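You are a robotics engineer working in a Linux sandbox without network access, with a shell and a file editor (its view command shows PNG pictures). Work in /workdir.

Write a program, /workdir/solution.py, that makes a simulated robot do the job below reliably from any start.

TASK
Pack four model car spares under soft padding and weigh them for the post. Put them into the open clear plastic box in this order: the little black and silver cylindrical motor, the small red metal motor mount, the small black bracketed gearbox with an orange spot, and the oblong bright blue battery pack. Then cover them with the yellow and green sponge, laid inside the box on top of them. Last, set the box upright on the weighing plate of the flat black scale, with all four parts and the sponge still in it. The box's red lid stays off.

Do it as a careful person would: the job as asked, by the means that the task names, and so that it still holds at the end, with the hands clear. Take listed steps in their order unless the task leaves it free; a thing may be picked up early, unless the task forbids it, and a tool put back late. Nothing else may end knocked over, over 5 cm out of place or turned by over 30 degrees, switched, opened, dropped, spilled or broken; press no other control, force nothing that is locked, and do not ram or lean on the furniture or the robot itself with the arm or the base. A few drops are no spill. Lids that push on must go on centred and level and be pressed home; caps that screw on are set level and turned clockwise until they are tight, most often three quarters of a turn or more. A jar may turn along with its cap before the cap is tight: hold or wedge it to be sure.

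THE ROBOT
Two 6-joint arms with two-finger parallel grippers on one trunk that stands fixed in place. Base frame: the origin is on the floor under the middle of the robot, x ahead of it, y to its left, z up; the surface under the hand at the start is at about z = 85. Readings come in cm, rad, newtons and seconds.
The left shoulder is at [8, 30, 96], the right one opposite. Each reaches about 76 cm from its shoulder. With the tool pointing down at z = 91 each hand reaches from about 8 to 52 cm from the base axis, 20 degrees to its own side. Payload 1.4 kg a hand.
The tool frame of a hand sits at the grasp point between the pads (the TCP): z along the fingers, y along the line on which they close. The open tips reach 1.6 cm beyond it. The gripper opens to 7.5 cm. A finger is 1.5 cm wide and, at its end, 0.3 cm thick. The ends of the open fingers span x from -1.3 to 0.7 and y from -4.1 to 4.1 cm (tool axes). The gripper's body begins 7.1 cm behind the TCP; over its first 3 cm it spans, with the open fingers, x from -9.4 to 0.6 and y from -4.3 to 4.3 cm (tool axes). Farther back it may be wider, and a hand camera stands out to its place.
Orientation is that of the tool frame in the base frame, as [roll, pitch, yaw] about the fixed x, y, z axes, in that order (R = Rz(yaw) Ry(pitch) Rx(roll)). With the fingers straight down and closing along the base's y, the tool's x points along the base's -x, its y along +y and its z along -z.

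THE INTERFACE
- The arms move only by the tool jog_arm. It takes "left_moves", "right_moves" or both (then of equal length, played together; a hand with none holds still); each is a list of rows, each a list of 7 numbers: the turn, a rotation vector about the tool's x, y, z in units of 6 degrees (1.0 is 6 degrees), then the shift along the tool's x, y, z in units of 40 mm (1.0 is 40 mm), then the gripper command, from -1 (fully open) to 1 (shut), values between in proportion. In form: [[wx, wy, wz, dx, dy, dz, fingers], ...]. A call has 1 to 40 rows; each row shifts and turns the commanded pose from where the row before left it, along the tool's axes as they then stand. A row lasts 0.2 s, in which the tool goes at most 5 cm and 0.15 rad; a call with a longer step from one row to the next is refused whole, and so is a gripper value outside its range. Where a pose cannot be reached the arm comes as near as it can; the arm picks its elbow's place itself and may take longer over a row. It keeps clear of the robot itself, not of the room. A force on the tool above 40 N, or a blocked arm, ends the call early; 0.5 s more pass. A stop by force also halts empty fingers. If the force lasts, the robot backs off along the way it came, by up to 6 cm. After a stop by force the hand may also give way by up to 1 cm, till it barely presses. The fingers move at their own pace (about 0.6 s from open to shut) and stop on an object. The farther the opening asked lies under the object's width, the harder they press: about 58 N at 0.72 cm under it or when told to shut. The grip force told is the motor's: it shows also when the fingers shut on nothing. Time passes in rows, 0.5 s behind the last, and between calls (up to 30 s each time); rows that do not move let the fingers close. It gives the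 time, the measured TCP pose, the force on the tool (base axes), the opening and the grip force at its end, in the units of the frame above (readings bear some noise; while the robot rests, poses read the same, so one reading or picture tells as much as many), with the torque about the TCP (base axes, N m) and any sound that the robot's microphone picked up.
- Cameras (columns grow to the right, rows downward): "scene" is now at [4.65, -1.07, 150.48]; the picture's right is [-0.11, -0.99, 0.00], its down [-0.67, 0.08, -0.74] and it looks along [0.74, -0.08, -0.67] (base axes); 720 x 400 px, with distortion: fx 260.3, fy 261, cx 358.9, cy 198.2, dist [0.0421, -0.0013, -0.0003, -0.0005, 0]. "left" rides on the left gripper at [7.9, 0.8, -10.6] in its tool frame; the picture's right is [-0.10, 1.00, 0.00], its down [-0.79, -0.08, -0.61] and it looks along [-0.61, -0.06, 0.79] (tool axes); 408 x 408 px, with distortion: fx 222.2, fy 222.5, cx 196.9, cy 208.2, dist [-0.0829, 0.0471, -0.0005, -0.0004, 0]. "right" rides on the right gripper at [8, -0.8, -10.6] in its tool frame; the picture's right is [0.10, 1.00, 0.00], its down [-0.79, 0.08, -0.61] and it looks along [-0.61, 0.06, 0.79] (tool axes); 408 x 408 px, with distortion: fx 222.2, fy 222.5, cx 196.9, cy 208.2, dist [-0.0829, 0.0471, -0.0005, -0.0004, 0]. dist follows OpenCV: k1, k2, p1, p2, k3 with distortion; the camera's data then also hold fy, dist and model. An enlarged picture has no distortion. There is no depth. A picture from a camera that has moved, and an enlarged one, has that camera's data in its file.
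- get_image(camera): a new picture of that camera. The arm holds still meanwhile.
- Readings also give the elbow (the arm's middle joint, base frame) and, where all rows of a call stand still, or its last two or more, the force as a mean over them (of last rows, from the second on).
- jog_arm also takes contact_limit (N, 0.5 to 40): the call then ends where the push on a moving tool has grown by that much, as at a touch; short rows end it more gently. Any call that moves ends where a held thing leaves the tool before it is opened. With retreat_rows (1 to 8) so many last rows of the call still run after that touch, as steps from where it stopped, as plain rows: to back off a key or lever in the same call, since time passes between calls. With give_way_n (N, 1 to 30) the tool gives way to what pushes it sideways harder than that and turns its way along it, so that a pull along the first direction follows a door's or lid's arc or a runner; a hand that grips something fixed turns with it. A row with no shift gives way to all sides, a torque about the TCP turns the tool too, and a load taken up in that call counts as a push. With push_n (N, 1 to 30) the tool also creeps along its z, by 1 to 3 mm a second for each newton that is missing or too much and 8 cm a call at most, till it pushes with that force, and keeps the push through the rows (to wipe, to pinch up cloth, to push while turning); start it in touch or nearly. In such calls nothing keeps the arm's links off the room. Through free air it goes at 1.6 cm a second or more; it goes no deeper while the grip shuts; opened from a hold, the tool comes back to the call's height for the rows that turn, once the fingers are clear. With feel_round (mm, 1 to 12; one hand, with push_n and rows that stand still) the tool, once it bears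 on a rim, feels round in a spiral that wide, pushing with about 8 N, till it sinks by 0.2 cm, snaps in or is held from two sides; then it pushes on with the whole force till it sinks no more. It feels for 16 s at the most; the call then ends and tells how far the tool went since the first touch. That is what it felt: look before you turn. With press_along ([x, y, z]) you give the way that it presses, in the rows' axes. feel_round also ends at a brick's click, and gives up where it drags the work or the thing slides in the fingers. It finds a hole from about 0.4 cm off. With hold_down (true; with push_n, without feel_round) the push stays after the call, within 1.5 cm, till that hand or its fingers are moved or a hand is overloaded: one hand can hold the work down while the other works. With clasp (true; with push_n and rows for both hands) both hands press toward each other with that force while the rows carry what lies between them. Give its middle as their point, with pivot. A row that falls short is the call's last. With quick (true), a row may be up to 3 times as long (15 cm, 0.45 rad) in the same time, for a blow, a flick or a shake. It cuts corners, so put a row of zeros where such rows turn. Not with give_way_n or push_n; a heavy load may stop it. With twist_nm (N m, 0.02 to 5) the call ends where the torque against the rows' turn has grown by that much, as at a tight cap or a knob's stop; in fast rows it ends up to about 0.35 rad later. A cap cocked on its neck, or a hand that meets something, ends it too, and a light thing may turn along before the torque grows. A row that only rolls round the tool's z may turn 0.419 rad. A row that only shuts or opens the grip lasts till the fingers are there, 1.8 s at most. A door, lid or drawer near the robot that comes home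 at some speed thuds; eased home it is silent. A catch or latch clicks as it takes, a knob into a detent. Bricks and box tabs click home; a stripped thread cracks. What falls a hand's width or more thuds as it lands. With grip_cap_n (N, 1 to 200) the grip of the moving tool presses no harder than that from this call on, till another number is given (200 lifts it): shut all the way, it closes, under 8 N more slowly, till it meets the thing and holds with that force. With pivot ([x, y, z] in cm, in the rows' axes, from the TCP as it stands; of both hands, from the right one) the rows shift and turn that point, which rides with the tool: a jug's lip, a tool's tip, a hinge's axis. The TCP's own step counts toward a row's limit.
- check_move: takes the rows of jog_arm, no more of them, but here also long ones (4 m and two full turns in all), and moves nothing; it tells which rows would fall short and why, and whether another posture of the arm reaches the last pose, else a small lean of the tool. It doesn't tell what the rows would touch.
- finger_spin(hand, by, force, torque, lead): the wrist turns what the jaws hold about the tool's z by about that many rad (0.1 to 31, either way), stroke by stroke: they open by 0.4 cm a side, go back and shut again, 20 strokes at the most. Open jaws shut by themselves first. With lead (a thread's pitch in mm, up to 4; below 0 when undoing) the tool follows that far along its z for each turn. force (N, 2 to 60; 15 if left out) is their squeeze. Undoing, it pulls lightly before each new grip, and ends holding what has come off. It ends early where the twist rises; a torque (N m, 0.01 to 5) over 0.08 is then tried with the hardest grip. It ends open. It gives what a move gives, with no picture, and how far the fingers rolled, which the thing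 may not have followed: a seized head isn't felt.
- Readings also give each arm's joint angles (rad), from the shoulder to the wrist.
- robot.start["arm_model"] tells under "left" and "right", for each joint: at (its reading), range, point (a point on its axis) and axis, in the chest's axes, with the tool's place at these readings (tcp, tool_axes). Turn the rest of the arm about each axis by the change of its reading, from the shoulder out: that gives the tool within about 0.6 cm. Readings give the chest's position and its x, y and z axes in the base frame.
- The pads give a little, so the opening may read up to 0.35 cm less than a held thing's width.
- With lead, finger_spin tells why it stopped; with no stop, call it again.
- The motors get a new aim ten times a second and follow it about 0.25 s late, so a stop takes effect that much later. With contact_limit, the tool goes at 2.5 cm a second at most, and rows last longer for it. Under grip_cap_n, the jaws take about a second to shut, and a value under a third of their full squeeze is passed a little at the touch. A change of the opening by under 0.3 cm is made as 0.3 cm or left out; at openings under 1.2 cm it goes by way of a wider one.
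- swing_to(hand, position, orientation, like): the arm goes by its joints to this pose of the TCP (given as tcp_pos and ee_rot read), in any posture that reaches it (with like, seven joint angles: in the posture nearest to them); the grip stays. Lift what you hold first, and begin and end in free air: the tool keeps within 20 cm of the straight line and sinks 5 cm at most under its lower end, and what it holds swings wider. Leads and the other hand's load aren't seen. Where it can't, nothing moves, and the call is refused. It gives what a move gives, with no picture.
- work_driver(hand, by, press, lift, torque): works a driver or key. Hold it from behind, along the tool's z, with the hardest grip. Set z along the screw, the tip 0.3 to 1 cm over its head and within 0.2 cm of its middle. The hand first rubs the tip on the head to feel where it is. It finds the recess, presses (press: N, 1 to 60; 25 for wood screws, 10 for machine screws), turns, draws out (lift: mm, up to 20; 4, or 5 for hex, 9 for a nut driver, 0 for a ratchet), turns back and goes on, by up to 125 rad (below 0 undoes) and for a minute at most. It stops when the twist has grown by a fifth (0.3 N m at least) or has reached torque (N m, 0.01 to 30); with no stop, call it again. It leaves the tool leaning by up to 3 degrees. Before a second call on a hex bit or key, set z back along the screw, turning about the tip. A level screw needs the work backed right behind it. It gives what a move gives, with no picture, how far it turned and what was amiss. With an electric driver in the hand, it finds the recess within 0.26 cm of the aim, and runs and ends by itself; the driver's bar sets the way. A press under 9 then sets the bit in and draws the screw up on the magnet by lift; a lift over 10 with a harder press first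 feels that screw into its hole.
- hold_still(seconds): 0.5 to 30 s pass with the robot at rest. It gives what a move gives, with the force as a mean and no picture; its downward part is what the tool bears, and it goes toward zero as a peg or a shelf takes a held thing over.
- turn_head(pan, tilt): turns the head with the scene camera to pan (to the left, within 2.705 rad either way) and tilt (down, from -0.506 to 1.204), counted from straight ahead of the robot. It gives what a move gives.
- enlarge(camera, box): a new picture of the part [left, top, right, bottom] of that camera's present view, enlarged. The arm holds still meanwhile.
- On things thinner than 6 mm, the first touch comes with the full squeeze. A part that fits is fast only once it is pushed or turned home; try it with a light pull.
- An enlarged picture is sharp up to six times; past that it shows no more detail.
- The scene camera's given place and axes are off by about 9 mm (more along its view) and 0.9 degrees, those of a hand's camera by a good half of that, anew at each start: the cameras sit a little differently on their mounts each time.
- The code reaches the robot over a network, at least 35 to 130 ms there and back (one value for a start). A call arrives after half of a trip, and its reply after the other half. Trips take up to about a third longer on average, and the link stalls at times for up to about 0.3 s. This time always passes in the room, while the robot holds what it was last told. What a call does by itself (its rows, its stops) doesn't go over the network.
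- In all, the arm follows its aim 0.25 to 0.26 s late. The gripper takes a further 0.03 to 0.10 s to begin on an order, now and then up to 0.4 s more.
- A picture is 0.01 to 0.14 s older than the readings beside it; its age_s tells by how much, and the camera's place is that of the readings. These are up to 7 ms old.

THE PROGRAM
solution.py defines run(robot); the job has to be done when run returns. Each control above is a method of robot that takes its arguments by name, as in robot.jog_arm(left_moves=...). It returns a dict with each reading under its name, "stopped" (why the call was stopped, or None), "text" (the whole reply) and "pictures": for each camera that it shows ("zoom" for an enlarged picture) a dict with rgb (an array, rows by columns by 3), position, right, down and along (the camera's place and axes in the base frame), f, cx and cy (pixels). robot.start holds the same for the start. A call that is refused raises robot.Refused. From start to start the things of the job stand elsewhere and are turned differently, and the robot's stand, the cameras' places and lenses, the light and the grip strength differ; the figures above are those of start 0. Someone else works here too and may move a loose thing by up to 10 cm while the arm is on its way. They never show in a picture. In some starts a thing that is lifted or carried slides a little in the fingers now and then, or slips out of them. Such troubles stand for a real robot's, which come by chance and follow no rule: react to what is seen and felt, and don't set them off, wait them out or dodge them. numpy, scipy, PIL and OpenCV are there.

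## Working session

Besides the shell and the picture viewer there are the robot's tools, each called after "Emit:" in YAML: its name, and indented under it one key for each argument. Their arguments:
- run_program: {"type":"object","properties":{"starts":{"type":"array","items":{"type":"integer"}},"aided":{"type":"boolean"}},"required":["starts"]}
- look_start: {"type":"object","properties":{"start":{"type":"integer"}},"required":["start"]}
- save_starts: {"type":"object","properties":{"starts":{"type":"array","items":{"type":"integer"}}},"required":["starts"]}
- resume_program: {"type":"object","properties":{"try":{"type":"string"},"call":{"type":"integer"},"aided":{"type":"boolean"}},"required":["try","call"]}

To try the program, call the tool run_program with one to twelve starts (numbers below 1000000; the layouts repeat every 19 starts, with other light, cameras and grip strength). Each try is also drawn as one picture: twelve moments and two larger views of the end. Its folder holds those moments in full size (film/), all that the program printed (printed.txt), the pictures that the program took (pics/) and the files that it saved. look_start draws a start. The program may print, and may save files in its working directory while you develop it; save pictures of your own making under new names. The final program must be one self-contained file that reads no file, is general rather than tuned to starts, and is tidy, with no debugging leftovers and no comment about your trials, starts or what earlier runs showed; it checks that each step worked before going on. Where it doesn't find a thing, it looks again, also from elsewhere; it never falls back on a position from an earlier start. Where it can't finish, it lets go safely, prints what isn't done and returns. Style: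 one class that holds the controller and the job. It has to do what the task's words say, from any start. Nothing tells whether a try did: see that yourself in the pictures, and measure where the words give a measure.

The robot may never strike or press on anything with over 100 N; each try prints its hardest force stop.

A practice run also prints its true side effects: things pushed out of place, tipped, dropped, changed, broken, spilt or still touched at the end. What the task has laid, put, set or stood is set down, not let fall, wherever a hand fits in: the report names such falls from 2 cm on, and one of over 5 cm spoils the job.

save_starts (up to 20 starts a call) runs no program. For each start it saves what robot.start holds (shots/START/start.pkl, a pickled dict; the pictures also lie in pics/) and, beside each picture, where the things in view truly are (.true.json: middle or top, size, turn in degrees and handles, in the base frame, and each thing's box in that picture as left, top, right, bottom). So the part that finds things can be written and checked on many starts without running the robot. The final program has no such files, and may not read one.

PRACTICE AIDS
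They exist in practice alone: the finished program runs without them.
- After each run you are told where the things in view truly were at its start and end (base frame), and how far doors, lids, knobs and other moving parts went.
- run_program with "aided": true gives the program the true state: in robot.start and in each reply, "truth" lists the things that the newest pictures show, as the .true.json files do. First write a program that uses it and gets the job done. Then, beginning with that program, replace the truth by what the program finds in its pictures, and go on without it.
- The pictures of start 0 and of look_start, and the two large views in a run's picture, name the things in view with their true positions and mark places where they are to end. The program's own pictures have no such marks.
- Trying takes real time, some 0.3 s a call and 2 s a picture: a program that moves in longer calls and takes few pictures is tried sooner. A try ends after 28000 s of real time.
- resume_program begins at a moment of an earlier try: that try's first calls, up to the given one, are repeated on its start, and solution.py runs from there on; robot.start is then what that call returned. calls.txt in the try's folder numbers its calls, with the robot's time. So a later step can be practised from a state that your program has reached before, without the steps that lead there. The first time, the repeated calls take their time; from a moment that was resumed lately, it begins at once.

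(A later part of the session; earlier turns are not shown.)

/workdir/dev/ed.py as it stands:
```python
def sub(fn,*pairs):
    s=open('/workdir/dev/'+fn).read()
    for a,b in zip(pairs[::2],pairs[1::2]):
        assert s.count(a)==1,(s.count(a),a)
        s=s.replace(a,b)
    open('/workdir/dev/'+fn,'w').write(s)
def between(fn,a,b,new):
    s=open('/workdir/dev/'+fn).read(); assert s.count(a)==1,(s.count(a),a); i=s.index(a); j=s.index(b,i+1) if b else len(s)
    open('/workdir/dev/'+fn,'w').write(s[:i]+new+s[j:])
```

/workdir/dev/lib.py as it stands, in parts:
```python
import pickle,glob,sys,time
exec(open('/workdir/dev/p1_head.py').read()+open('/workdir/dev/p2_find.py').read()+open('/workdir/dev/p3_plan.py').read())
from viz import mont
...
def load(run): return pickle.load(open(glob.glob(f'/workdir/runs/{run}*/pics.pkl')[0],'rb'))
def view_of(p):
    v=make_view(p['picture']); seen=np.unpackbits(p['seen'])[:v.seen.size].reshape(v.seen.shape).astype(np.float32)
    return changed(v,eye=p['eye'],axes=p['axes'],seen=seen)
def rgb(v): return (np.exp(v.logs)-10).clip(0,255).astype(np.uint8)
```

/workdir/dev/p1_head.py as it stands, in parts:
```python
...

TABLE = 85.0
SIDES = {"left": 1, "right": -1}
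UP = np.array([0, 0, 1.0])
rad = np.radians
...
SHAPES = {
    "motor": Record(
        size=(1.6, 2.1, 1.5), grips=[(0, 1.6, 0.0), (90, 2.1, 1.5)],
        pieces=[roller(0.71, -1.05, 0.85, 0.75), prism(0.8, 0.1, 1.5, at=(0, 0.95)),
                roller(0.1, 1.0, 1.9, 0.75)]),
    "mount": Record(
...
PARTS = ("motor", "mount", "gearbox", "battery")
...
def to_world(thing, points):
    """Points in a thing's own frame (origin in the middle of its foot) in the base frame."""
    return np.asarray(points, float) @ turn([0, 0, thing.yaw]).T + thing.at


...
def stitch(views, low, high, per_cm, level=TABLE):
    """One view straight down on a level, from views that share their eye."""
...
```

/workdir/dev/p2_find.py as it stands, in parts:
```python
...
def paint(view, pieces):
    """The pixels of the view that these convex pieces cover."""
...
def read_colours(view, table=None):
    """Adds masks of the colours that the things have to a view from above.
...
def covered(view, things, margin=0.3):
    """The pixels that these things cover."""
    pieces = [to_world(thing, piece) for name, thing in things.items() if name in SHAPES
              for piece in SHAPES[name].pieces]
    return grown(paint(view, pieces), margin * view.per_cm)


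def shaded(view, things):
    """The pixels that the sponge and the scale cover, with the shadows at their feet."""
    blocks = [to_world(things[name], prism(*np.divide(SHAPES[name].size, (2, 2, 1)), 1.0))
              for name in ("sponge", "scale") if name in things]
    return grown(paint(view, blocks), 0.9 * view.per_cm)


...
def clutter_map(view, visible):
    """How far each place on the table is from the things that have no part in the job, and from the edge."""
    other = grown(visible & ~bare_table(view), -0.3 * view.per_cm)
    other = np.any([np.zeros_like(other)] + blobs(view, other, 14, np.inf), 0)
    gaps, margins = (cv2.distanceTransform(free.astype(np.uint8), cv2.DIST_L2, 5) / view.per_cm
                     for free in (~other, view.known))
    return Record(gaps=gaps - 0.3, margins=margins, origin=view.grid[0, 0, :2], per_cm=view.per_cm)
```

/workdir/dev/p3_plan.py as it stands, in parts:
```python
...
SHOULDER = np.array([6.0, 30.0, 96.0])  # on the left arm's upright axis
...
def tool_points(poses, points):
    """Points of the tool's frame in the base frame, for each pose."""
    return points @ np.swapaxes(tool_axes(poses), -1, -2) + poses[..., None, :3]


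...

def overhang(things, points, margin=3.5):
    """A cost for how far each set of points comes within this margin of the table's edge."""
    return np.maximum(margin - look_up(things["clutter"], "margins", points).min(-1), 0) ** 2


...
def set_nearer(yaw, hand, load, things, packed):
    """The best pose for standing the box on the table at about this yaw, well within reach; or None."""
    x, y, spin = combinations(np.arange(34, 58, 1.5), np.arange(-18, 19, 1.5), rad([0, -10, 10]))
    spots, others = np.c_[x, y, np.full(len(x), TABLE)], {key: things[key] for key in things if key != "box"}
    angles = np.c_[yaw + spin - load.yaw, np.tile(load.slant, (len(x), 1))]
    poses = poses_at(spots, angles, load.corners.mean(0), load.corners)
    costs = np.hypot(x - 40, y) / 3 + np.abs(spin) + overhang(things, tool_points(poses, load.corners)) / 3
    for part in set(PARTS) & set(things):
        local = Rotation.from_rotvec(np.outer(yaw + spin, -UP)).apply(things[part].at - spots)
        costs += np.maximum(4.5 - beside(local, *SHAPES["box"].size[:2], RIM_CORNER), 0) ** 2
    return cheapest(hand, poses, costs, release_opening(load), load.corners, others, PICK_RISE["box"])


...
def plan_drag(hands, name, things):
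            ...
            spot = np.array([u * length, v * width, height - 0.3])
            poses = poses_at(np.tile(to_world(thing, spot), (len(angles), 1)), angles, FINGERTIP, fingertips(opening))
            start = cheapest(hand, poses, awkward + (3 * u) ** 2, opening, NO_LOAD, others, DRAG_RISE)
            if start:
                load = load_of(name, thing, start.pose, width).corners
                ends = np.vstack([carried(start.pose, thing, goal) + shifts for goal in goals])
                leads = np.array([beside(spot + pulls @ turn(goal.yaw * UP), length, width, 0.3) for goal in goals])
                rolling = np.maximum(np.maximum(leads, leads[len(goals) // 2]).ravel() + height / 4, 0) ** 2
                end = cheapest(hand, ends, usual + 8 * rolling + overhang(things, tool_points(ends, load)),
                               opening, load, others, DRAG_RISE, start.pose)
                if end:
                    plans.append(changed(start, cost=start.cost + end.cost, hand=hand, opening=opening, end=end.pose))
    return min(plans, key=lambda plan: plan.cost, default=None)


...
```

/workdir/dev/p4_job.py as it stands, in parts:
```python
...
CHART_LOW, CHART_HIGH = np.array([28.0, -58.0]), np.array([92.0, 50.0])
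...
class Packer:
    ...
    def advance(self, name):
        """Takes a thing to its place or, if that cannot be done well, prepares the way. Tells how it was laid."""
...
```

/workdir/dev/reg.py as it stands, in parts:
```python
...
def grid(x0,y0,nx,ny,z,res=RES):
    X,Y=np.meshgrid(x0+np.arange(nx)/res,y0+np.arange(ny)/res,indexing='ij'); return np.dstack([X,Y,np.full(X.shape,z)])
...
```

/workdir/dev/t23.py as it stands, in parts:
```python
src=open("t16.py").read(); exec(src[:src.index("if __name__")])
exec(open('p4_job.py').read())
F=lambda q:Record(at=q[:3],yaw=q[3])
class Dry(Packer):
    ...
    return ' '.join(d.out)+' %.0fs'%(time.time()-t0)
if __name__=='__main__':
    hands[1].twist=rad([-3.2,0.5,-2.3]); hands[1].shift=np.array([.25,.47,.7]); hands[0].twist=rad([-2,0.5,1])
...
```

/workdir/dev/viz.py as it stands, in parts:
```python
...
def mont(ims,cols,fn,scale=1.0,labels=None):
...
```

View /tmp/a.png

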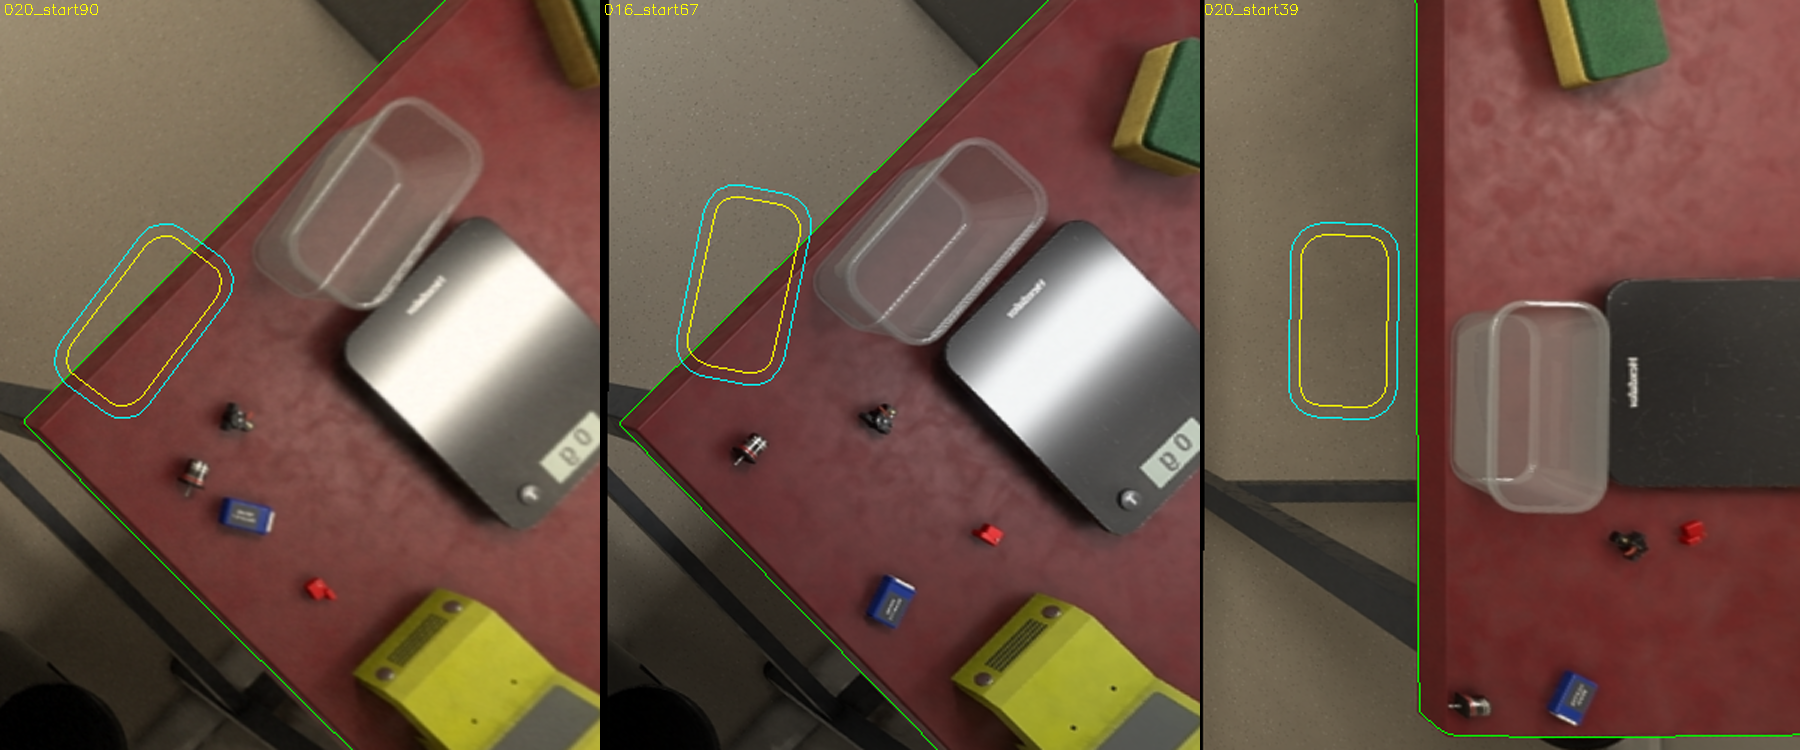

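```bash
cd /workdir/dev; python - <<'E'
from ed import *
sub('p2_find.py','''    gaps, margins = (cv2.distanceTransform(free.astype(np.uint8), cv2.DIST_L2, 5) / view.per_cm
                     for free in (~other, view.known))
    return Record(gaps=gaps - 0.3, margins=margins, origin=view.grid[0, 0, :2], per_cm=view.per_cm)
''','''    top = view.known & paint(view, [view.table + TABLE_THICKNESS * UP])  # without the faces under its edges
    gaps, within, beyond = (cv2.distanceTransform(free.astype(np.uint8), cv2.DIST_L2, 5) / view.per_cm
                            for free in (~other, top, ~top))
    return Record(gaps=gaps - 0.3, margins=within - beyond, origin=view.grid[0, 0, :2], per_cm=view.per_cm)
''')
sub('p1_head.py','TABLE = 85.0\n','TABLE, TABLE_THICKNESS = 85.0, 3.2\n')
sub('p3_plan.py','def overhang(things, points, margin=3.5):','def overhang(things, points, margin):',
'np.abs(spin) + overhang(things, tool_points(poses, load.corners)) / 3','np.abs(spin) + 2 * overhang(things, tool_points(poses, load.corners), 2.0)',
'overhang(things, tool_points(ends, load)),','2 * overhang(things, tool_points(ends, load), 1.8),')
E
cat > t29.py <<'E'
from lib import *
exec(open('p4_job.py').read())
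src=open('t23.py').read(); exec(src[src.index('F=lambda'):src.index("if __name__")])
import re
def world(run):
    P=load(run); i=[k for k,p in enumerate(P) if p['tag']=='zoom100'][1]; p=P[i]; nxt=[q for q in P[i+1:] if q['tag']!='zoom25'][0]; th=dict(nxt['things'])
    view=read_colours(stitch([view_of(p)],CHART_LOW,CHART_HIGH,8),p['table'])
    th['clutter']=clutter_map(view,view.known & ~(covered(view, th,1.0) | shaded(view, th)))
    l=[x for x in open(glob.glob(f'/workdir/runs/{run}*/dev.log')[0]) if ' head [' in x][0]; A=[np.array(eval(a)) for a in re.findall(r'array\((\[[^]]*\])',l)]
    hands=[Record(name=n,side=s,shoulder=SHOULDER*[1,s,1],shift=A[3*k+1],twist=rad(A[3*k+2]),load=None) for k,(n,s) in enumerate(SIDES.items())]
    return th,hands,view
if __name__=='__main__':
    ims=[]
    for run in sys.argv[2:]:
        th,hands,view=world(run); im=rgb(view).copy(); px=lambda q:((q[:,:2]-CHART_LOW)*8).astype(np.int32)
        im[np.abs(th['clutter'].margins)<0.13]=(0,255,0)
        class D(Dry):
            def fetch_box(s,p): Dry.fetch_box(s,p); cv2.polylines(im,[px(to_world(s.things['box'],SHAPES['box'].pieces[0][20:]))],True,(0,255,255))
            def draw_nearer(s,n,p): Dry.draw_nearer(s,n,p); cv2.polylines(im,[px(to_world(s.things[n],SHAPES[n].pieces[0][:20]))],True,(255,255,0))
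        d=D(th,hands); t0=time.time()
        try:
            for n in [*PARTS,'sponge','box']:
                for i in range(8):
                    if d.advance(n): break
                else: d.out.append('STUCK'); break
        except RuntimeError as e: d.out.append('FAIL '+str(e))
        print(run,' '.join(d.out),'%.0fs'%(time.time()-t0),flush=True); ims.append(im[200:750,:450])
    mont(ims,4,sys.argv[1],1.0,sys.argv[2:])
E
(OMP_NUM_THREADS=1 python t29.py /tmp/a1.png 020_start90 016_start67 > /tmp/d1.txt & OMP_NUM_THREADS=1 python t29.py /tmp/a2.png 020_start109 020_start39 > /tmp/d2.txt; wait); cat /tmp/d1.txt /tmp/d2.txt; python -c "
import cv2,numpy as np
a,b=cv2.imread('/tmp/a1.png'),cv2.imread('/tmp/a2.png'); cv2.imwrite('/tmp/a.png',np.hstack([a[:,:900],b[:,:900]]))"
```

```text
Traceback (most recent call last):
  File "/workdir/dev/t29.py", line 17, in <module>
    class D(Dry):
            ^^^
NameError: name 'Dry' is not defined
Traceback (most recent call last):
  File "/workdir/dev/t29.py", line 17, in <module>
    class D(Dry):
            ^^^
NameError: name 'Dry' is not defined
[ WARN:0@0.010] global loadsave.cpp:275 findDecoder imread_('/tmp/a1.png'): can't open/read file: check file path/integrity
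[ WARN:0@0.010] global loadsave.cpp:275 findDecoder imread_('/tmp/a2.png'): can't open/read file: check file path/integrity
Traceback (most recent call last):
  File "<string>", line 3, in <module>
    a,b=cv2.imread('/tmp/a1.png'),cv2.imread('/tmp/a2.png'); cv2.imwrite('/tmp/a.png',np.hstack([a[:,:900],b[:,:900]]))
                                                                                                 ~^^^^^^^^
TypeError: 'NoneType' object is not subscriptable
```

View /tmp/a.png

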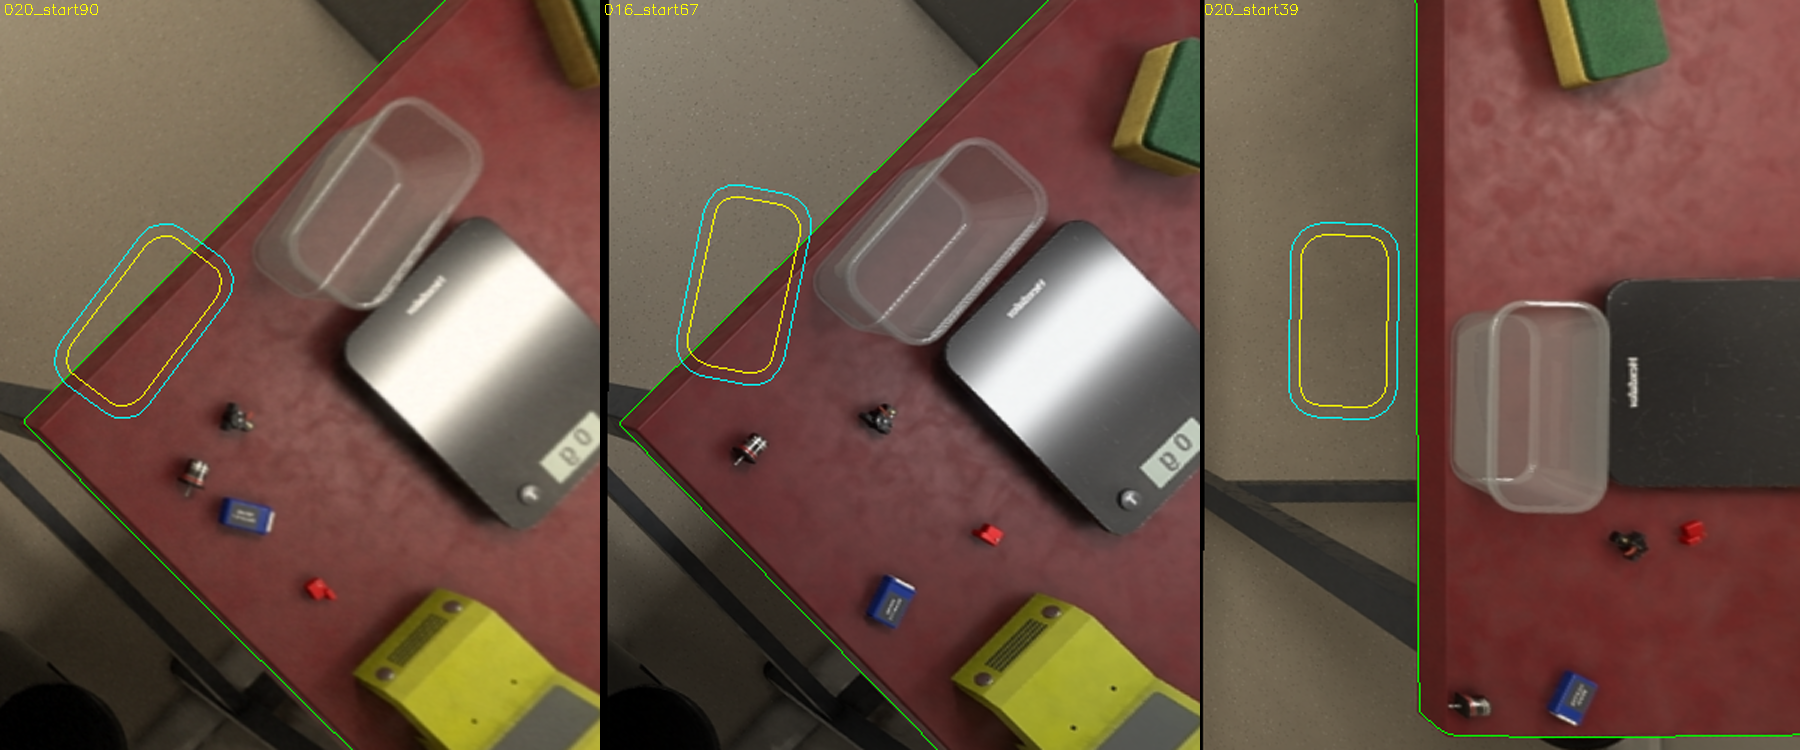

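```bash
cd /workdir/dev; ls; wc -l p1_head.py p2_find.py p3_plan.py p4_job.py p9_dev.py; cat build.sh; cat p1_head.py
```

```text
__pycache__
base_exp.py
build.sh
clean.py
e1.py
e2.py
e3.py
ed.py
kin.py
lg.sh
lib.py
p1_head.py
p2_find.py
p3_plan.py
p4_job.py
p9_dev.py
p9x.py
p9y.py
p9z.py
reg.py
show_truth.py
showpics.py
sumry.py
t1.py
t10.py
t11.py
t12.py
t13.py
t14.py
t15.py
t16.py
t17.py
t18.py
t19.py
t2.py
t20.py
t21.py
t22.py
t23.py
t24.py
t25.py
t26.py
t27.py
t28.py
t29.py
t3.py
t4.py
t5.py
t6.py
t7.py
t8.py
t9.py
viz.py
  305 p1_head.py
  228 p2_find.py
  421 p3_plan.py
  536 p4_job.py
   92 p9_dev.py
 1582 total
#!/bin/bash
cd /workdir/dev
cat p1_head.py p2_find.py p3_plan.py p4_job.py > clean.py
if [ "$1" = final ]; then cp clean.py ../solution.py; else cat clean.py p9_dev.py > ../solution.py; fi
python -m py_compile clean.py && (python -m pyflakes clean.py 2>/dev/null || true); wc -l clean.py
"""Pack four model car spares under a sponge in a clear box and set the box on the scale.

The head camera maps the table and finds the things on it. The arms' readings are some degrees off,
so each hand finds its true pose by matching the table's grain in its own camera against that map.
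Lengths are in cm and angles in rad. A tool pose is [x, y, z, heading, tilt, lean]: the heading
points away from the hand's camera, the tilt turns the fingers from straight down toward the heading,
and the lean turns them along the line on which they close.
"""
from contextlib import suppress
from functools import partial
from itertools import product
from types import SimpleNamespace as Record

import cv2
import numpy as np
from scipy.ndimage import map_coordinates
from scipy.optimize import least_squares, linear_sum_assignment
from scipy.spatial.transform import Rotation

TABLE, TABLE_THICKNESS = 85.0, 3.2
SIDES = {"left": 1, "right": -1}
UP = np.array([0, 0, 1.0])
rad = np.radians


# ---------------------------------------------------------------------------------------- shapes

def outline(half_x, half_y, corner):
    """Points round a rectangle with rounded corners."""
    turn = np.concatenate([np.linspace(k, k + 1, 5) for k in range(4)]) * np.pi / 2
    signs = np.repeat([[1, 1], [-1, 1], [-1, -1], [1, -1]], 5, axis=0)
    return signs * [half_x - corner, half_y - corner] + corner * np.c_[np.cos(turn), np.sin(turn)]


def prism(half_x, half_y, height, corner=0.1, at=(0, 0)):
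    ring = outline(half_x, half_y, corner) + at
    return np.vstack([np.insert(ring, 2, z, axis=1) for z in (0, height)])


def roller(radius, start, end, height):
    """A cylinder that lies along y with its axis at this height."""
    ring = outline(radius, radius, radius) + [0, height]
    return np.vstack([np.insert(ring, 1, y, axis=1) for y in (start, end)])


# Each thing is a union of convex pieces that stand on z = 0. Its grips are the directions in which
# the fingers may close on it, as (degrees from its x axis, width, cost).
SHAPES = {
    "motor": Record(
        size=(1.6, 2.1, 1.5), grips=[(0, 1.6, 0.0), (90, 2.1, 1.5)],
        pieces=[roller(0.71, -1.05, 0.85, 0.75), prism(0.8, 0.1, 1.5, at=(0, 0.95)),
                roller(0.1, 1.0, 1.9, 0.75)]),
    "mount": Record(
        size=(1.4, 1.9, 1.0), grips=[(0, 1.4, 0.0), (90, 1.9, 0.5)],
        pieces=[prism(0.7, 0.68, 0.8, at=(0, -0.27)), prism(0.23, 0.48, 1.0, at=(0.47, 0.47))]),
    "gearbox": Record(
        size=(2.3, 2.4, 1.2), grips=[(0, 2.3, 0.0), (90, 2.4, 0.3)],
        pieces=[prism(0.72, 0.72, 1.1, 0.72, at=(-0.3, 0.2)), prism(0.45, 0.45, 1.1, 0.45, at=(0.7, 0.05)),
                prism(0.27, 1.2, 0.8, at=(-0.85, 0))]),
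    "battery": Record(
        size=(3.8, 2.3, 1.0), grips=[(90, 2.3, 0.0), (0, 3.8, 0.5)], pieces=[prism(1.9, 1.13, 0.95, 0.2)]),
    "sponge": Record(size=(9.0, 6.0, 3.2), grips=[(90, 6.0, 0.0)], pieces=[prism(4.5, 3.0, 3.2, 0.6)]),
    "scale": Record(size=(22.0, 17.0, 1.8), pieces=[np.vstack([
        np.insert(outline(9.7, 7.2, 1.5), 2, 0, axis=1), np.insert(outline(11.0, 8.5, 2.0), 2, 1.8, axis=1)])]),
    "box": Record(size=(16.2, 9.0, 6.1), pieces=[np.vstack([
        np.insert(outline(7.15, 3.65, 2.0), 2, 0, axis=1), np.insert(outline(8.1, 4.5, 2.6), 2, 6.1, axis=1)])]),
}
PARTS = ("motor", "mount", "gearbox", "battery")
RIM_WIDTH, RIM_CORNER, WALL_THICKNESS, WALL_SLOPE, BOX_FLOOR = 0.5, 2.6, 0.7, 0.08, 0.4
SPONGE_TOP, PERCHED_TOP = 5.0, 8.0  # over the foot of the box, as it lies on the parts or on the rim
PLATE_OFFSET, DISPLAY_OFFSET = -1.8, 8.6  # along the scale's x axis

# A finger, at these z of the tool: its thickness and the x of its back edge.
FINGER_Z = (-6.5, -5.0, -4.0, -3.0, -2.0, -1.0, 0.0, 1.0, 1.3, 1.6)
FINGER_THICKNESS = (2.3, 2.3, 1.95, 1.52, 1.11, 0.72, 0.53, 0.355, 0.29, 0.2)
FINGER_BACK = (-9.4, -8.5, -5.7, -4.2, -3.34, -2.74, -2.09, -1.34, -0.98, -0.4)
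FINGER_FRONT, FULL_OPENING = 0.5, 7.5


def turn(vector):
    return Rotation.from_rotvec(vector).as_matrix()


def to_world(thing, points):
    """Points in a thing's own frame (origin in the middle of its foot) in the base frame."""
    return np.asarray(points, float) @ turn([0, 0, thing.yaw]).T + thing.at


def to_local(thing, points):
    return (points - thing.at) @ turn([0, 0, thing.yaw])


def placed(box, inner):
    """A pose given in the box's frame, in the base frame."""
    return Record(at=to_world(box, inner.at), yaw=box.yaw + inner.yaw)


def inside_box(box, thing):
    """A pose given in the base frame, in the box's frame."""
    return changed(thing, at=to_local(box, thing.at), yaw=thing.yaw - box.yaw)


def wrap(angle, period=2 * np.pi):
    return (angle + period / 2) % period - period / 2


def finger_edges(opening, z):
    """Four edges of each finger at these z: outer front, inner back, inner front and outer back."""
    thick, back = np.interp(z, FINGER_Z, FINGER_THICKNESS), np.interp(z, FINGER_Z, FINGER_BACK)
    front, inner = np.full(len(z), FINGER_FRONT), np.full(len(z), opening / 2)
    edges = [(front, inner + thick), (back, inner), (front, inner), (back, inner + thick)]
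    return np.array([[np.c_[x, side * y, z] for x, y in edges] for side in (-1, 1)])


# --------------------------------------------------------------------------------------- cameras

def make_view(picture):
    axes = Rotation.from_matrix(np.c_[picture["right"], picture["down"], picture["along"]]).as_matrix()
    logs = np.log(cv2.GaussianBlur(picture["rgb"].astype(np.float32), (0, 0), 0.5) + 10)
    return Record(logs=logs, seen=np.ones(logs.shape[:2], np.float32), eye=np.array(picture["position"], float),
                  axes=axes, focal=np.array([picture["f"], picture.get("fy", picture["f"])]),
                  centre=np.array([picture["cx"], picture["cy"]]), dist=picture.get("dist", np.zeros(5)))


def changed(record, **fields):
    return Record(**{**vars(record), **fields})


def nudged(view, nudge, pivot):
    """The view with its camera turned about the pivot by nudge[:3] and shifted by nudge[3:]."""
    spin = turn(nudge[:3])
    return changed(view, eye=pivot + nudge[3:] + spin @ (view.eye - pivot), axes=spin @ view.axes)


def project(view, points):
    local = (points - view.eye) @ view.axes
    x, y = np.moveaxis(local[..., :2] / np.maximum(local[..., 2:], 1e-3), -1, 0)
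    k1, k2, p1, p2 = view.dist[:4]
    r2 = np.minimum(x * x + y * y, 4)
    gain = 1 + k1 * r2 + k2 * r2 * r2
    return np.stack([x * gain + 2 * p1 * x * y + p2 * (r2 + 2 * x * x),
                     y * gain + 2 * p2 * x * y + p1 * (r2 + 2 * y * y)], -1) * view.focal + view.centre


def cast(eye, directions, z):
    """Where rays from the eye meet the level z."""
    return eye + directions * (z - eye[..., 2:]) / np.minimum(directions[..., 2:], -1e-3)


def level_grid(low, high, z, per_cm):
    x, y = np.meshgrid(*(np.arange(a, b, 1 / per_cm) for a, b in zip(low, high)))
    return np.dstack([x, y, np.full(x.shape, z)])


def sample(view, image, points):
    pixels = np.clip(project(view, points), -99, 9999).astype(np.float32)
    return cv2.remap(image, pixels[..., 0], pixels[..., 1], cv2.INTER_LINEAR)


def stitch(views, low, high, per_cm, level=TABLE):
    """One view straight down on a level, from views that share their eye."""
    grid = level_grid(low, high, level, per_cm)
    seen = [sample(view, cv2.erode(view.seen, None, borderValue=0), grid) > 0.99 for view in views]
    count = np.sum(seen, 0, dtype=np.float32)
    logs = sum(sample(view, view.logs, grid) * mask[..., None] for view, mask in zip(views, seen))
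    eye = views[0].eye
    return Record(logs=logs / np.maximum(count, 1)[..., None], seen=np.minimum(count, 1), eye=eye,
                  axes=np.diag([1.0, 1.0, -1.0]), focal=np.full(2, per_cm * (eye[2] - level)),
                  centre=(eye[:2] - low) * per_cm, dist=np.zeros(5), grid=grid, per_cm=per_cm)


def blur(image, sigma, mask=None):
    if mask is None:
        return cv2.GaussianBlur(image.astype(np.float32), (0, 0), sigma)
    return blur(image * mask, sigma) / (blur(mask, sigma) + 1e-4)


def disc(radius):
    return cv2.getStructuringElement(cv2.MORPH_ELLIPSE, (2 * round(radius) + 1,) * 2)


def grown(mask, radius):
    """The mask widened by so many pixels, or narrowed if that is below zero."""
    return (cv2.dilate if radius > 0 else cv2.erode)(mask.astype(np.uint8), disc(abs(radius))) > 0


def hues(logs):
    """Redness and yellowness of each pixel; both are near zero for grey."""
    return logs[..., 0] - logs[..., 1:].mean(-1), logs[..., 1] - logs[..., 2]


def bare_table(view):
    red, yellow = hues(view.logs)
    return (red > 0.25) & (red < 1.25) & (np.abs(yellow - 0.04) < 0.3 * red) & (view.seen > 0)


# ----------------------------------------------------------------------- finding the hand's pose

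GRAIN_PER_CM = 8


def grain(view, grid):
    """The table's fine pattern in colour and in gloss, seen from above, and where it shows."""
    red, grey = (np.maximum(np.exp(logs) - 9, 1) for logs in (view.logs[..., 0], view.logs[..., 1:].mean(-1)))
    layers = sample(view, np.dstack([np.log(np.maximum(red ** 2.2 - grey ** 2.2, 1)) / 2.2, np.log(grey),
                                     bare_table(view)]).astype(np.float32), grid)
    mask = grown(layers[..., 2] > 0.99, -2).astype(np.float32)
    bands = [(blur(layers[..., k], 1.1, mask) - blur(layers[..., k], wide, mask)) * mask
             for k, wide in enumerate((3.5, 6))]
    return np.dstack([band / np.sqrt(blur(band * band, 5, mask) + 1e-6) for band in bands]), mask


def match_grain(chart, view, half, reach):
    """Middles of table patches as the view places them, and where the chart has the same patches."""
    origin = chart.grid[0, 0, :2]
    span = min(2.2 * (view.eye[2] - TABLE), 30)
    low, high = (np.clip((view.eye[:2] + s * span - origin) * GRAIN_PER_CM, 0, chart.grid.shape[1::-1]).astype(int)
                 for s in (-1, 1))
    grid = chart.grid[low[1]:high[1], low[0]:high[0]]
    if min(grid.shape[:2]) < 8:
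        return np.zeros((2, 0, 3))
    pattern, mask = grain(view, grid)
    half, reach = int(half * GRAIN_PER_CM), int(reach * GRAIN_PER_CM)
    padded = np.pad(chart.pattern, [(half + reach,) * 2] * 2 + [(0, 0)])[low[1]:, low[0]:]
    size, pairs = 2 * (half + reach) + 1, []
    for i in range(half, mask.shape[0] - half, 12):
        for j in range(half, mask.shape[1] - half, 12):
            patch = np.s_[i - half:i + half + 1, j - half:j + half + 1]
            if mask[patch].mean() < 0.6:
                continue
            score = cv2.matchTemplate(padded[i:i + size, j:j + size], pattern[patch], cv2.TM_CCORR)
            row, col = np.unravel_index(score.argmax(), score.shape)
            if 0 < row < 2 * reach and 0 < col < 2 * reach and score.max() > 0.4 * mask[patch].sum():
                peaks = (score[row, col - 1:col + 2], score[row - 1:row + 2, col])
                fine = [0.5 * (a - c) / (a - 2 * b + c - 1e-9) for a, b, c in peaks]
                middle = grid[patch][mask[patch] > 0].mean(0)
                pairs.append((middle, middle + np.r_[np.add([col, row], fine) - reach, 0] / GRAIN_PER_CM))
    return np.array(pairs).reshape(-1, 2, 3).transpose(1, 0, 2)


def misses(view, rays, targets):
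    """How far rays (in the camera's axes) land on the table from their targets."""
    return (cast(view.eye, rays @ view.axes.T, TABLE) - targets)[:, :2]


def register(chart, view, pivot, doubt, least):
    """The nudge about the pivot that makes a hand's view agree with the chart in at least so many patches, or None.

    The doubt says how large each of the nudge's six numbers may well be."""
    nudge = np.zeros(6)
    for half, reach, tolerance in ((2.5, 1.5 + 45 * doubt[0], 0.7), (2.0, 1.5, 0.35), (1.5, 0.6, 0.2)):
        now = nudged(view, nudge, pivot)
        sources, targets = match_grain(chart, now, half, reach)
        if len(sources) < 0.6 * least:
            return None
        rays = (sources - now.eye) @ now.axes
        good = cv2.estimateAffine2D(sources[:, :2].copy(), targets[:, :2].copy(),
                                    ransacReprojThreshold=tolerance)[1].ravel() > 0
        for _ in range(3):
            nudge = least_squares(
                lambda x: np.r_[misses(nudged(view, x, pivot), rays, targets)[good].ravel() * 1.5 / tolerance, x / doubt],
                nudge, loss="soft_l1").x
            good = np.linalg.norm(misses(nudged(view, nudge, pivot), rays, targets), axis=1) < tolerance
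    if good.sum() < max(least, 0.5 * len(good)):
        return None
    return Record(nudge=nudge, rays=rays[good], targets=targets[good])


def head_nudge(head, sightings):
    """The nudges of the head's camera and of each sighting that make the views and readings agree best."""
    def errors(x):
        fixed = nudged(head, x[:6], head.eye)
        rows = [x[:3] / 0.01, x[3:6] / 0.6]
        for sighting, nudge in zip(sightings, x[6:].reshape(-1, 6)):
            targets = cast(fixed.eye, (sighting.targets - head.eye) @ head.axes @ fixed.axes.T, TABLE)
            view = nudged(sighting.view, nudge, sighting.tcp)
            rows += [misses(view, sighting.rays, targets).ravel() / 0.15, nudge[:3] / 0.08, nudge[3:] / 0.35]
        return np.concatenate(rows)
    return least_squares(errors, np.concatenate([np.zeros(6)] + [s.nudge for s in sightings])).x.reshape(-1, 6)


def camera_shift(views):
    """How far a hand camera sits from its given place, from the edges of the open fingers.

    The views are in the tool's frame."""
    lines = finger_edges(FULL_OPENING, np.arange(1.4, -4.1, -0.15))[:, :2]
    lines = [lines[0, 0], lines[1, 0], lines[0, 1, :26], lines[1, 1, :26]]
    lines += [np.linspace([FINGER_FRONT, y, 1.6], [FINGER_FRONT, y + 0.15, 1.6], 7) for y in (-3.98, 3.83)]
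    points = np.vstack([(line[1:] + line[:-1]) / 2 for line in lines])
    along = np.vstack([np.diff(project(views[0], line), axis=0) for line in lines])
    along /= np.linalg.norm(along, axis=1, keepdims=True)
    slopes = [(view, np.gradient(blur(view.logs[..., k], 0.6))) for view in views for k in (0, 1)]
    best = np.zeros(3)
    for span, steps in ((1.6, 21), (0.2, 9), (0.05, 5)):
        shifts = best + np.stack(np.meshgrid(*[np.linspace(-span, span, steps)] * 3), -1).reshape(-1, 3)
        score = 0
        for view, (down, right) in slopes:
            where = np.moveaxis(project(view, points - shifts[:, None])[..., ::-1], -1, 0)
            across = (map_coordinates(right, where, order=1) * along[:, 1]
                      - map_coordinates(down, where, order=1) * along[:, 0])
            score = score + np.sqrt(np.abs(across)).sum(1)
        best = shifts[score.argmax()]
    return best
```

```bash
cd /workdir/dev; cat p2_find.py
```

```text
# ---------------------------------------------------------------------------- finding the things

def paint(view, pieces):
    """The pixels of the view that these convex pieces cover."""
    mask = np.zeros(view.seen.shape, np.uint8)
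    for piece in pieces:
        corners = np.clip(project(view, piece), -2000, 2000) * 16
        cv2.fillConvexPoly(mask, cv2.convexHull(corners.astype(np.int32)), 1, shift=4)
    return mask > 0


def silhouette(view, name, thing):
    return paint(view, [to_world(thing, piece) for piece in SHAPES[name].pieces])


def read_colours(view, table=None):
    """Adds masks of the colours that the things have to a view from above.

    The table is the convex outline of its top; without it, it is taken from the view."""
    red, yellow = hues(view.logs)
    bare = grown(bare_table(view), -1)
    if table is None:
        _, labels, stats, _ = cv2.connectedComponentsWithStats(grown(bare, -0.4 * view.per_cm).astype(np.uint8))
        top = grown(labels == 1 + stats[1:, cv2.CC_STAT_AREA].argmax(), 0.4 * view.per_cm)
        table = np.insert(cv2.convexHull(view.grid[top][:, :2].astype(np.float32))[:, 0], 2, TABLE, axis=1)
    small = [cv2.resize(a.astype(np.float32), None, fx=0.25, fy=0.25, interpolation=cv2.INTER_AREA)
             for a in (red * bare, view.logs[..., 0] * bare, bare)]
    weight = blur(small[2], 0.6 * view.per_cm) + 0.02
    usual_red, usual_light = (
        cv2.resize((blur(a, 0.6 * view.per_cm) + 0.02 * a.sum() / (small[2].sum() + 1)) / weight, red.shape[::-1])
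        for a in small[:2])
    known = paint(view, [table]) & (view.seen > 0)
    blue = known & (yellow < -0.35) & (red < 0)
    sponge = known & ((yellow > 0.2) & (red < 0) | (yellow > 0.5) & (red < 1.25 * yellow))
    grey = known & (red < 0.55 * usual_red) & ~blue & ~sponge
    vivid = known & (red > usual_red + 0.45) & (yellow < 0.3)
    dark = known & (view.logs[..., 0] < usual_light - 0.75) & ~blue & ~sponge
    return changed(view, table=table, known=known, blue=blue, sponge=sponge, green=sponge & (red < 0), grey=grey,
                   vivid=vivid, metal=grey | dark, light=view.logs[..., 1] - usual_light)


def best_stencil(view, evidence, stencil, near, span, yaws):
    """The place and turn, within span of near, at which a stencil drawn at near fits the evidence best."""
    span, best = int(span * view.per_cm), Record(at=near, yaw=0.0, score=-1.0)
    padded = np.pad(evidence.astype(np.float32), span)
    for yaw in yaws:
        weights = stencil(Record(at=near, yaw=yaw)).astype(np.float32)
        left, top, width, height = cv2.boundingRect((weights != 0).astype(np.uint8))
        if width:
            score = cv2.matchTemplate(padded[top:top + height + 2 * span, left:left + width + 2 * span],
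                                      weights[top:top + height, left:left + width], cv2.TM_CCORR)
            _, value, _, place = cv2.minMaxLoc(score)
            if value > best.score:
                shift = np.subtract(place, span) / view.per_cm
                best = Record(at=near + np.r_[shift, 0], yaw=wrap(yaw), score=value)
    return best


def contrast_stencil(inside, outside):
    return (inside / max(inside.sum(), 1) - outside / max(outside.sum(), 1)) / 2


def fit_stencil(view, evidence, visible, stencil, near, span, yaws, least_share):
    """Searches coarsely, then finely. A score of 1 is a perfect fit of as much as is visible."""
    best = best_stencil(view, evidence * visible, stencil, near, span, yaws)
    finer = (yaws[1] - yaws[0]) * np.linspace(-1, 1, 9) if len(yaws) > 1 else 0
    best = best_stencil(view, evidence * visible, stencil, best.at, 0.7, np.atleast_1d(best.yaw + finer))
    return changed(best, score=best.score / max((np.abs(stencil(best)) * visible).sum(), least_share))


def fit_solid(view, name, mask, visible, near, span, yaws):
    """Fits a thing's silhouette to a mask."""
    def stencil(pose):
        inside = silhouette(view, name, pose)
        return contrast_stencil(inside, grown(inside, (0.4 if name in PARTS else 1.0) * view.per_cm) & ~inside)
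    return fit_stencil(view, 2.0 * mask - 1, visible, stencil, near, span, yaws, 0.6)


def within_rim(view, box, inset):
    """The pixels that lie within the box's rim by at least this much."""
    length, width, height = SHAPES["box"].size
    ring = outline(length / 2 - inset, width / 2 - inset, RIM_CORNER - inset)
    return paint(view, [to_world(box, np.insert(ring, 2, height - 0.1, axis=1))])


def fit_box(views, near, span, yaws):
    """Fits the box by its rim, which is a milky ring."""
    view = stitch(views, near[:2] - span - 11, near[:2] + span + 11, 8 if span > 3 else 14,
                  near[2] + SHAPES["box"].size[2] - 0.1)
    fine, wide = (blur(view.logs[..., 1:].min(-1), sigma * view.per_cm, view.seen) for sigma in (0.08, 0.5))

    def stencil(pose):
        rings = [within_rim(view, pose, inset) for inset in (-0.55, -0.15, 0.05, RIM_WIDTH, 0.65, 0.95)]
        return contrast_stencil(rings[2] & ~rings[3], rings[0] & ~rings[1] | rings[4] & ~rings[5])
    return fit_stencil(view, np.clip((fine - wide) / 0.04, -1, 1), view.seen, stencil, near, span, yaws, 0.25)


def blobs(view, mask, least, most):
    """The mask's connected pieces with an area (cm2) in this range, largest first."""
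    closed = grown(grown(mask, 0.2 * view.per_cm), -0.2 * view.per_cm)
    _, labels, stats, _ = cv2.connectedComponentsWithStats(closed.astype(np.uint8))
    areas = stats[:, cv2.CC_STAT_AREA] / view.per_cm ** 2
    return [labels == k for k in np.argsort(-areas) if k and least < areas[k] < most]


def foot(view, mask, height):
    """The place on the table of a thing of this height that shows as this mask."""
    middle = cast(view.eye, view.grid[mask].mean(0) - view.eye, TABLE + height / 2)
    return np.r_[middle[:2], TABLE]


def within_reach(point):
    return np.hypot(point[0] - 8, abs(point[1]) - 30) < 78


def covered(view, things, margin=0.3):
    """The pixels that these things cover."""
    pieces = [to_world(thing, piece) for name, thing in things.items() if name in SHAPES
              for piece in SHAPES[name].pieces]
    return grown(paint(view, pieces), margin * view.per_cm)


def shaded(view, things):
    """The pixels that the sponge and the scale cover, with the shadows at their feet."""
    blocks = [to_world(things[name], prism(*np.divide(SHAPES[name].size, (2, 2, 1)), 1.0))
              for name in ("sponge", "scale") if name in things]
    return grown(paint(view, blocks), 0.9 * view.per_cm)


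def find_scale(view, visible, old):
    """The scale, with its x axis toward the display, or None."""
    def display(fit):
        window = paint(view, [to_world(fit, np.insert(outline(0.9, 2.6, 0.1) + [DISPLAY_OFFSET, 0], 2, 1.8, axis=1))])
        return (contrast_stencil(window, grown(window, 0.8 * view.per_cm) & ~window) * view.light).sum()
    if old:
        fit = fit_solid(view, "scale", view.grey, visible, old.at, 1.5, old.yaw + rad([-3, 0, 3]))
        if fit.score > 0.75:
            return fit
    places = [foot(view, blob, 1.8) for blob in blobs(view, grown(view.grey & visible, -1.2 * view.per_cm), 30, 600)]
    fits = [fit_solid(view, "scale", view.grey, visible, at, 8, rad(np.arange(0, 180, 6))) for at in places]
    fits = [changed(fit, yaw=fit.yaw + flip) for fit in fits for flip in (0, np.pi) if fit.score > 0.6]
    return max((fit for fit in fits if within_reach(fit.at)), key=lambda fit: fit.score + display(fit), default=None)


def find_sponge(view, visible):
    """The sponge, or None. With no green showing, it has to fit its outline all the better."""
    fits = []
    for blob in blobs(view, view.sponge & visible, 25, 125):
        fit = fit_solid(view, "sponge", view.sponge, visible, foot(view, blob, 3.2), 4, rad(np.arange(0, 180, 6)))
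        fits.append(changed(fit, score=fit.score - 0.15 * ((blob & view.green).sum() < 0.05 * blob.sum())))
    return max((fit for fit in fits if fit.score > 0.6 and within_reach(fit.at)), key=lambda fit: fit.score, default=None)


def spot_parts(view, visible):
    """Rough places of small things that lie alone on the table, each with the parts that it may be."""
    spots = []
    for names, mask, least, most in ((["battery"], view.blue, 0.8, 18), (["mount"], view.vivid, 0.8, 7),
                                     (["motor", "gearbox"], view.metal, 1.2, 13)):
        mask = mask & visible
        if "motor" in names:  # close the gaps, and drop the thin strips along edges
            for step in (0.5, -0.75, 0.25):
                mask = grown(mask, step * view.per_cm)
        for blob in blobs(view, mask, least, most):
            hull = paint(view, [view.grid[blob]])
            at = foot(view, hull, 1.1)
            around = grown(hull, 1.4 * view.per_cm) & ~grown(hull, 0.7 * view.per_cm) & visible
            alone = (around & bare_table(view)).sum() > 0.4 * around.sum()
            thick = "motor" not in names or grown(hull, -0.5 * view.per_cm).any()
            label = any("battery" in spot.names and np.linalg.norm(spot.at - at) < 2.2 for spot in spots)
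            if alone and thick and within_reach(at) and not label:
                spots.append(Record(at=at, names=names))
                visible = visible & ~grown(hull, 0.7 * view.per_cm if "battery" in names else 2)
    return spots


def fit_small(views, table, things, name, near, yaws):
    """Fits a part or the sponge in a close view. Its shine is the share of it that is not dark."""
    reach = SHAPES[name].size[0] + 4
    view = read_colours(stitch(views, near[:2] - reach, near[:2] + reach, 20 if name in PARTS else 10), table)
    masks = {"mount": view.vivid, "sponge": view.sponge, "battery": view.grey | view.blue}
    mask = masks.get(name, view.metal | view.vivid)
    others = {key: things[key] for key in ("box", "scale", "sponge") if key in things and key != name}
    visible = view.known & (~covered(view, others, 0.15) | mask & ~view.metal)
    fit = fit_solid(view, name, mask, visible, near, 1.8, yaws)
    body = silhouette(view, name, fit) & view.grey & visible
    return changed(fit, shine=(view.light[body] > -0.15).sum() / max(body.sum(), 1))


def find_packed(views, box, name, others):
    """A part on the box's floor, in the box's frame, or None. The other things are not taken for it."""
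    view = stitch(views, box.at[:2] - 11, box.at[:2] + 11, 16)
    free = paint(view, [to_world(box, prism(6.6, 3.0, 1.8, 1.8))]) & (view.seen > 0) & ~covered(view, others, 0.15)
    colours, direct = np.dstack([view.logs[..., 0], *hues(view.logs)]), within_rim(view, box, RIM_WIDTH)
    contrast = (colours - np.median(colours[direct], axis=0)) * np.where(direct[..., None], 1.0, [1.0, 2.0, 2.0])
    dark, red, blue = contrast[..., 0] < -0.38, contrast[..., 1] > 0.25, contrast[..., 2] < -0.2
    if name == "battery":
        mask = paint(view, [view.grid[blob] for blob in blobs(view, blue & free, 1.0, 18)])
    else:
        mask = grown(grown(free & (red if name == "mount" else dark & ~blue), 3), -3)
    fit = fit_solid(view, name, mask, view.seen, box.at + BOX_FLOOR * UP, 7, rad(np.arange(0, 360, 15)))
    return inside_box(box, fit) if fit.score > 0.3 else None


def find_cover(views, box, top):
    """The sponge in or on the box with its top at this height, in the box's frame, or None."""
    view = stitch(views, box.at[:2] - 14, box.at[:2] + 14, 10, box.at[2] + top)
    red, yellow = hues(view.logs)
    mask = (red < 0.04) & (yellow > 0.1) | (yellow > 0.4) & (red < 0.8 * yellow)
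    near = box.at + (top - SHAPES["sponge"].size[2]) * UP
    visible = within_rim(view, box, 0.7) | ~covered(view, {"box": box}) | mask
    fit = fit_solid(view, "sponge", mask, visible, near, 7, box.yaw + rad(np.arange(-88, 90, 8)))
    return inside_box(box, fit) if fit.score > 0.4 else None


def lies_flat(cover):
    """Whether the sponge, seen at this pose in the box's frame, fits between the walls."""
    return cover.score > 0.5 and abs(cover.at[0]) < 3.3 and abs(cover.at[1]) < 1.3 and abs(wrap(cover.yaw)) < rad(20)


def clutter_map(view, visible):
    """How far each place on the table is from the things that have no part in the job, and from the edge."""
    other = grown(visible & ~bare_table(view), -0.3 * view.per_cm)
    other = np.any([np.zeros_like(other)] + blobs(view, other, 14, np.inf), 0)
    top = view.known & paint(view, [view.table + TABLE_THICKNESS * UP])  # without the faces under its edges
    gaps, within, beyond = (cv2.distanceTransform(free.astype(np.uint8), cv2.DIST_L2, 5) / view.per_cm
                            for free in (~other, top, ~top))
    return Record(gaps=gaps - 0.3, margins=within - beyond, origin=view.grid[0, 0, :2], per_cm=view.per_cm)
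```

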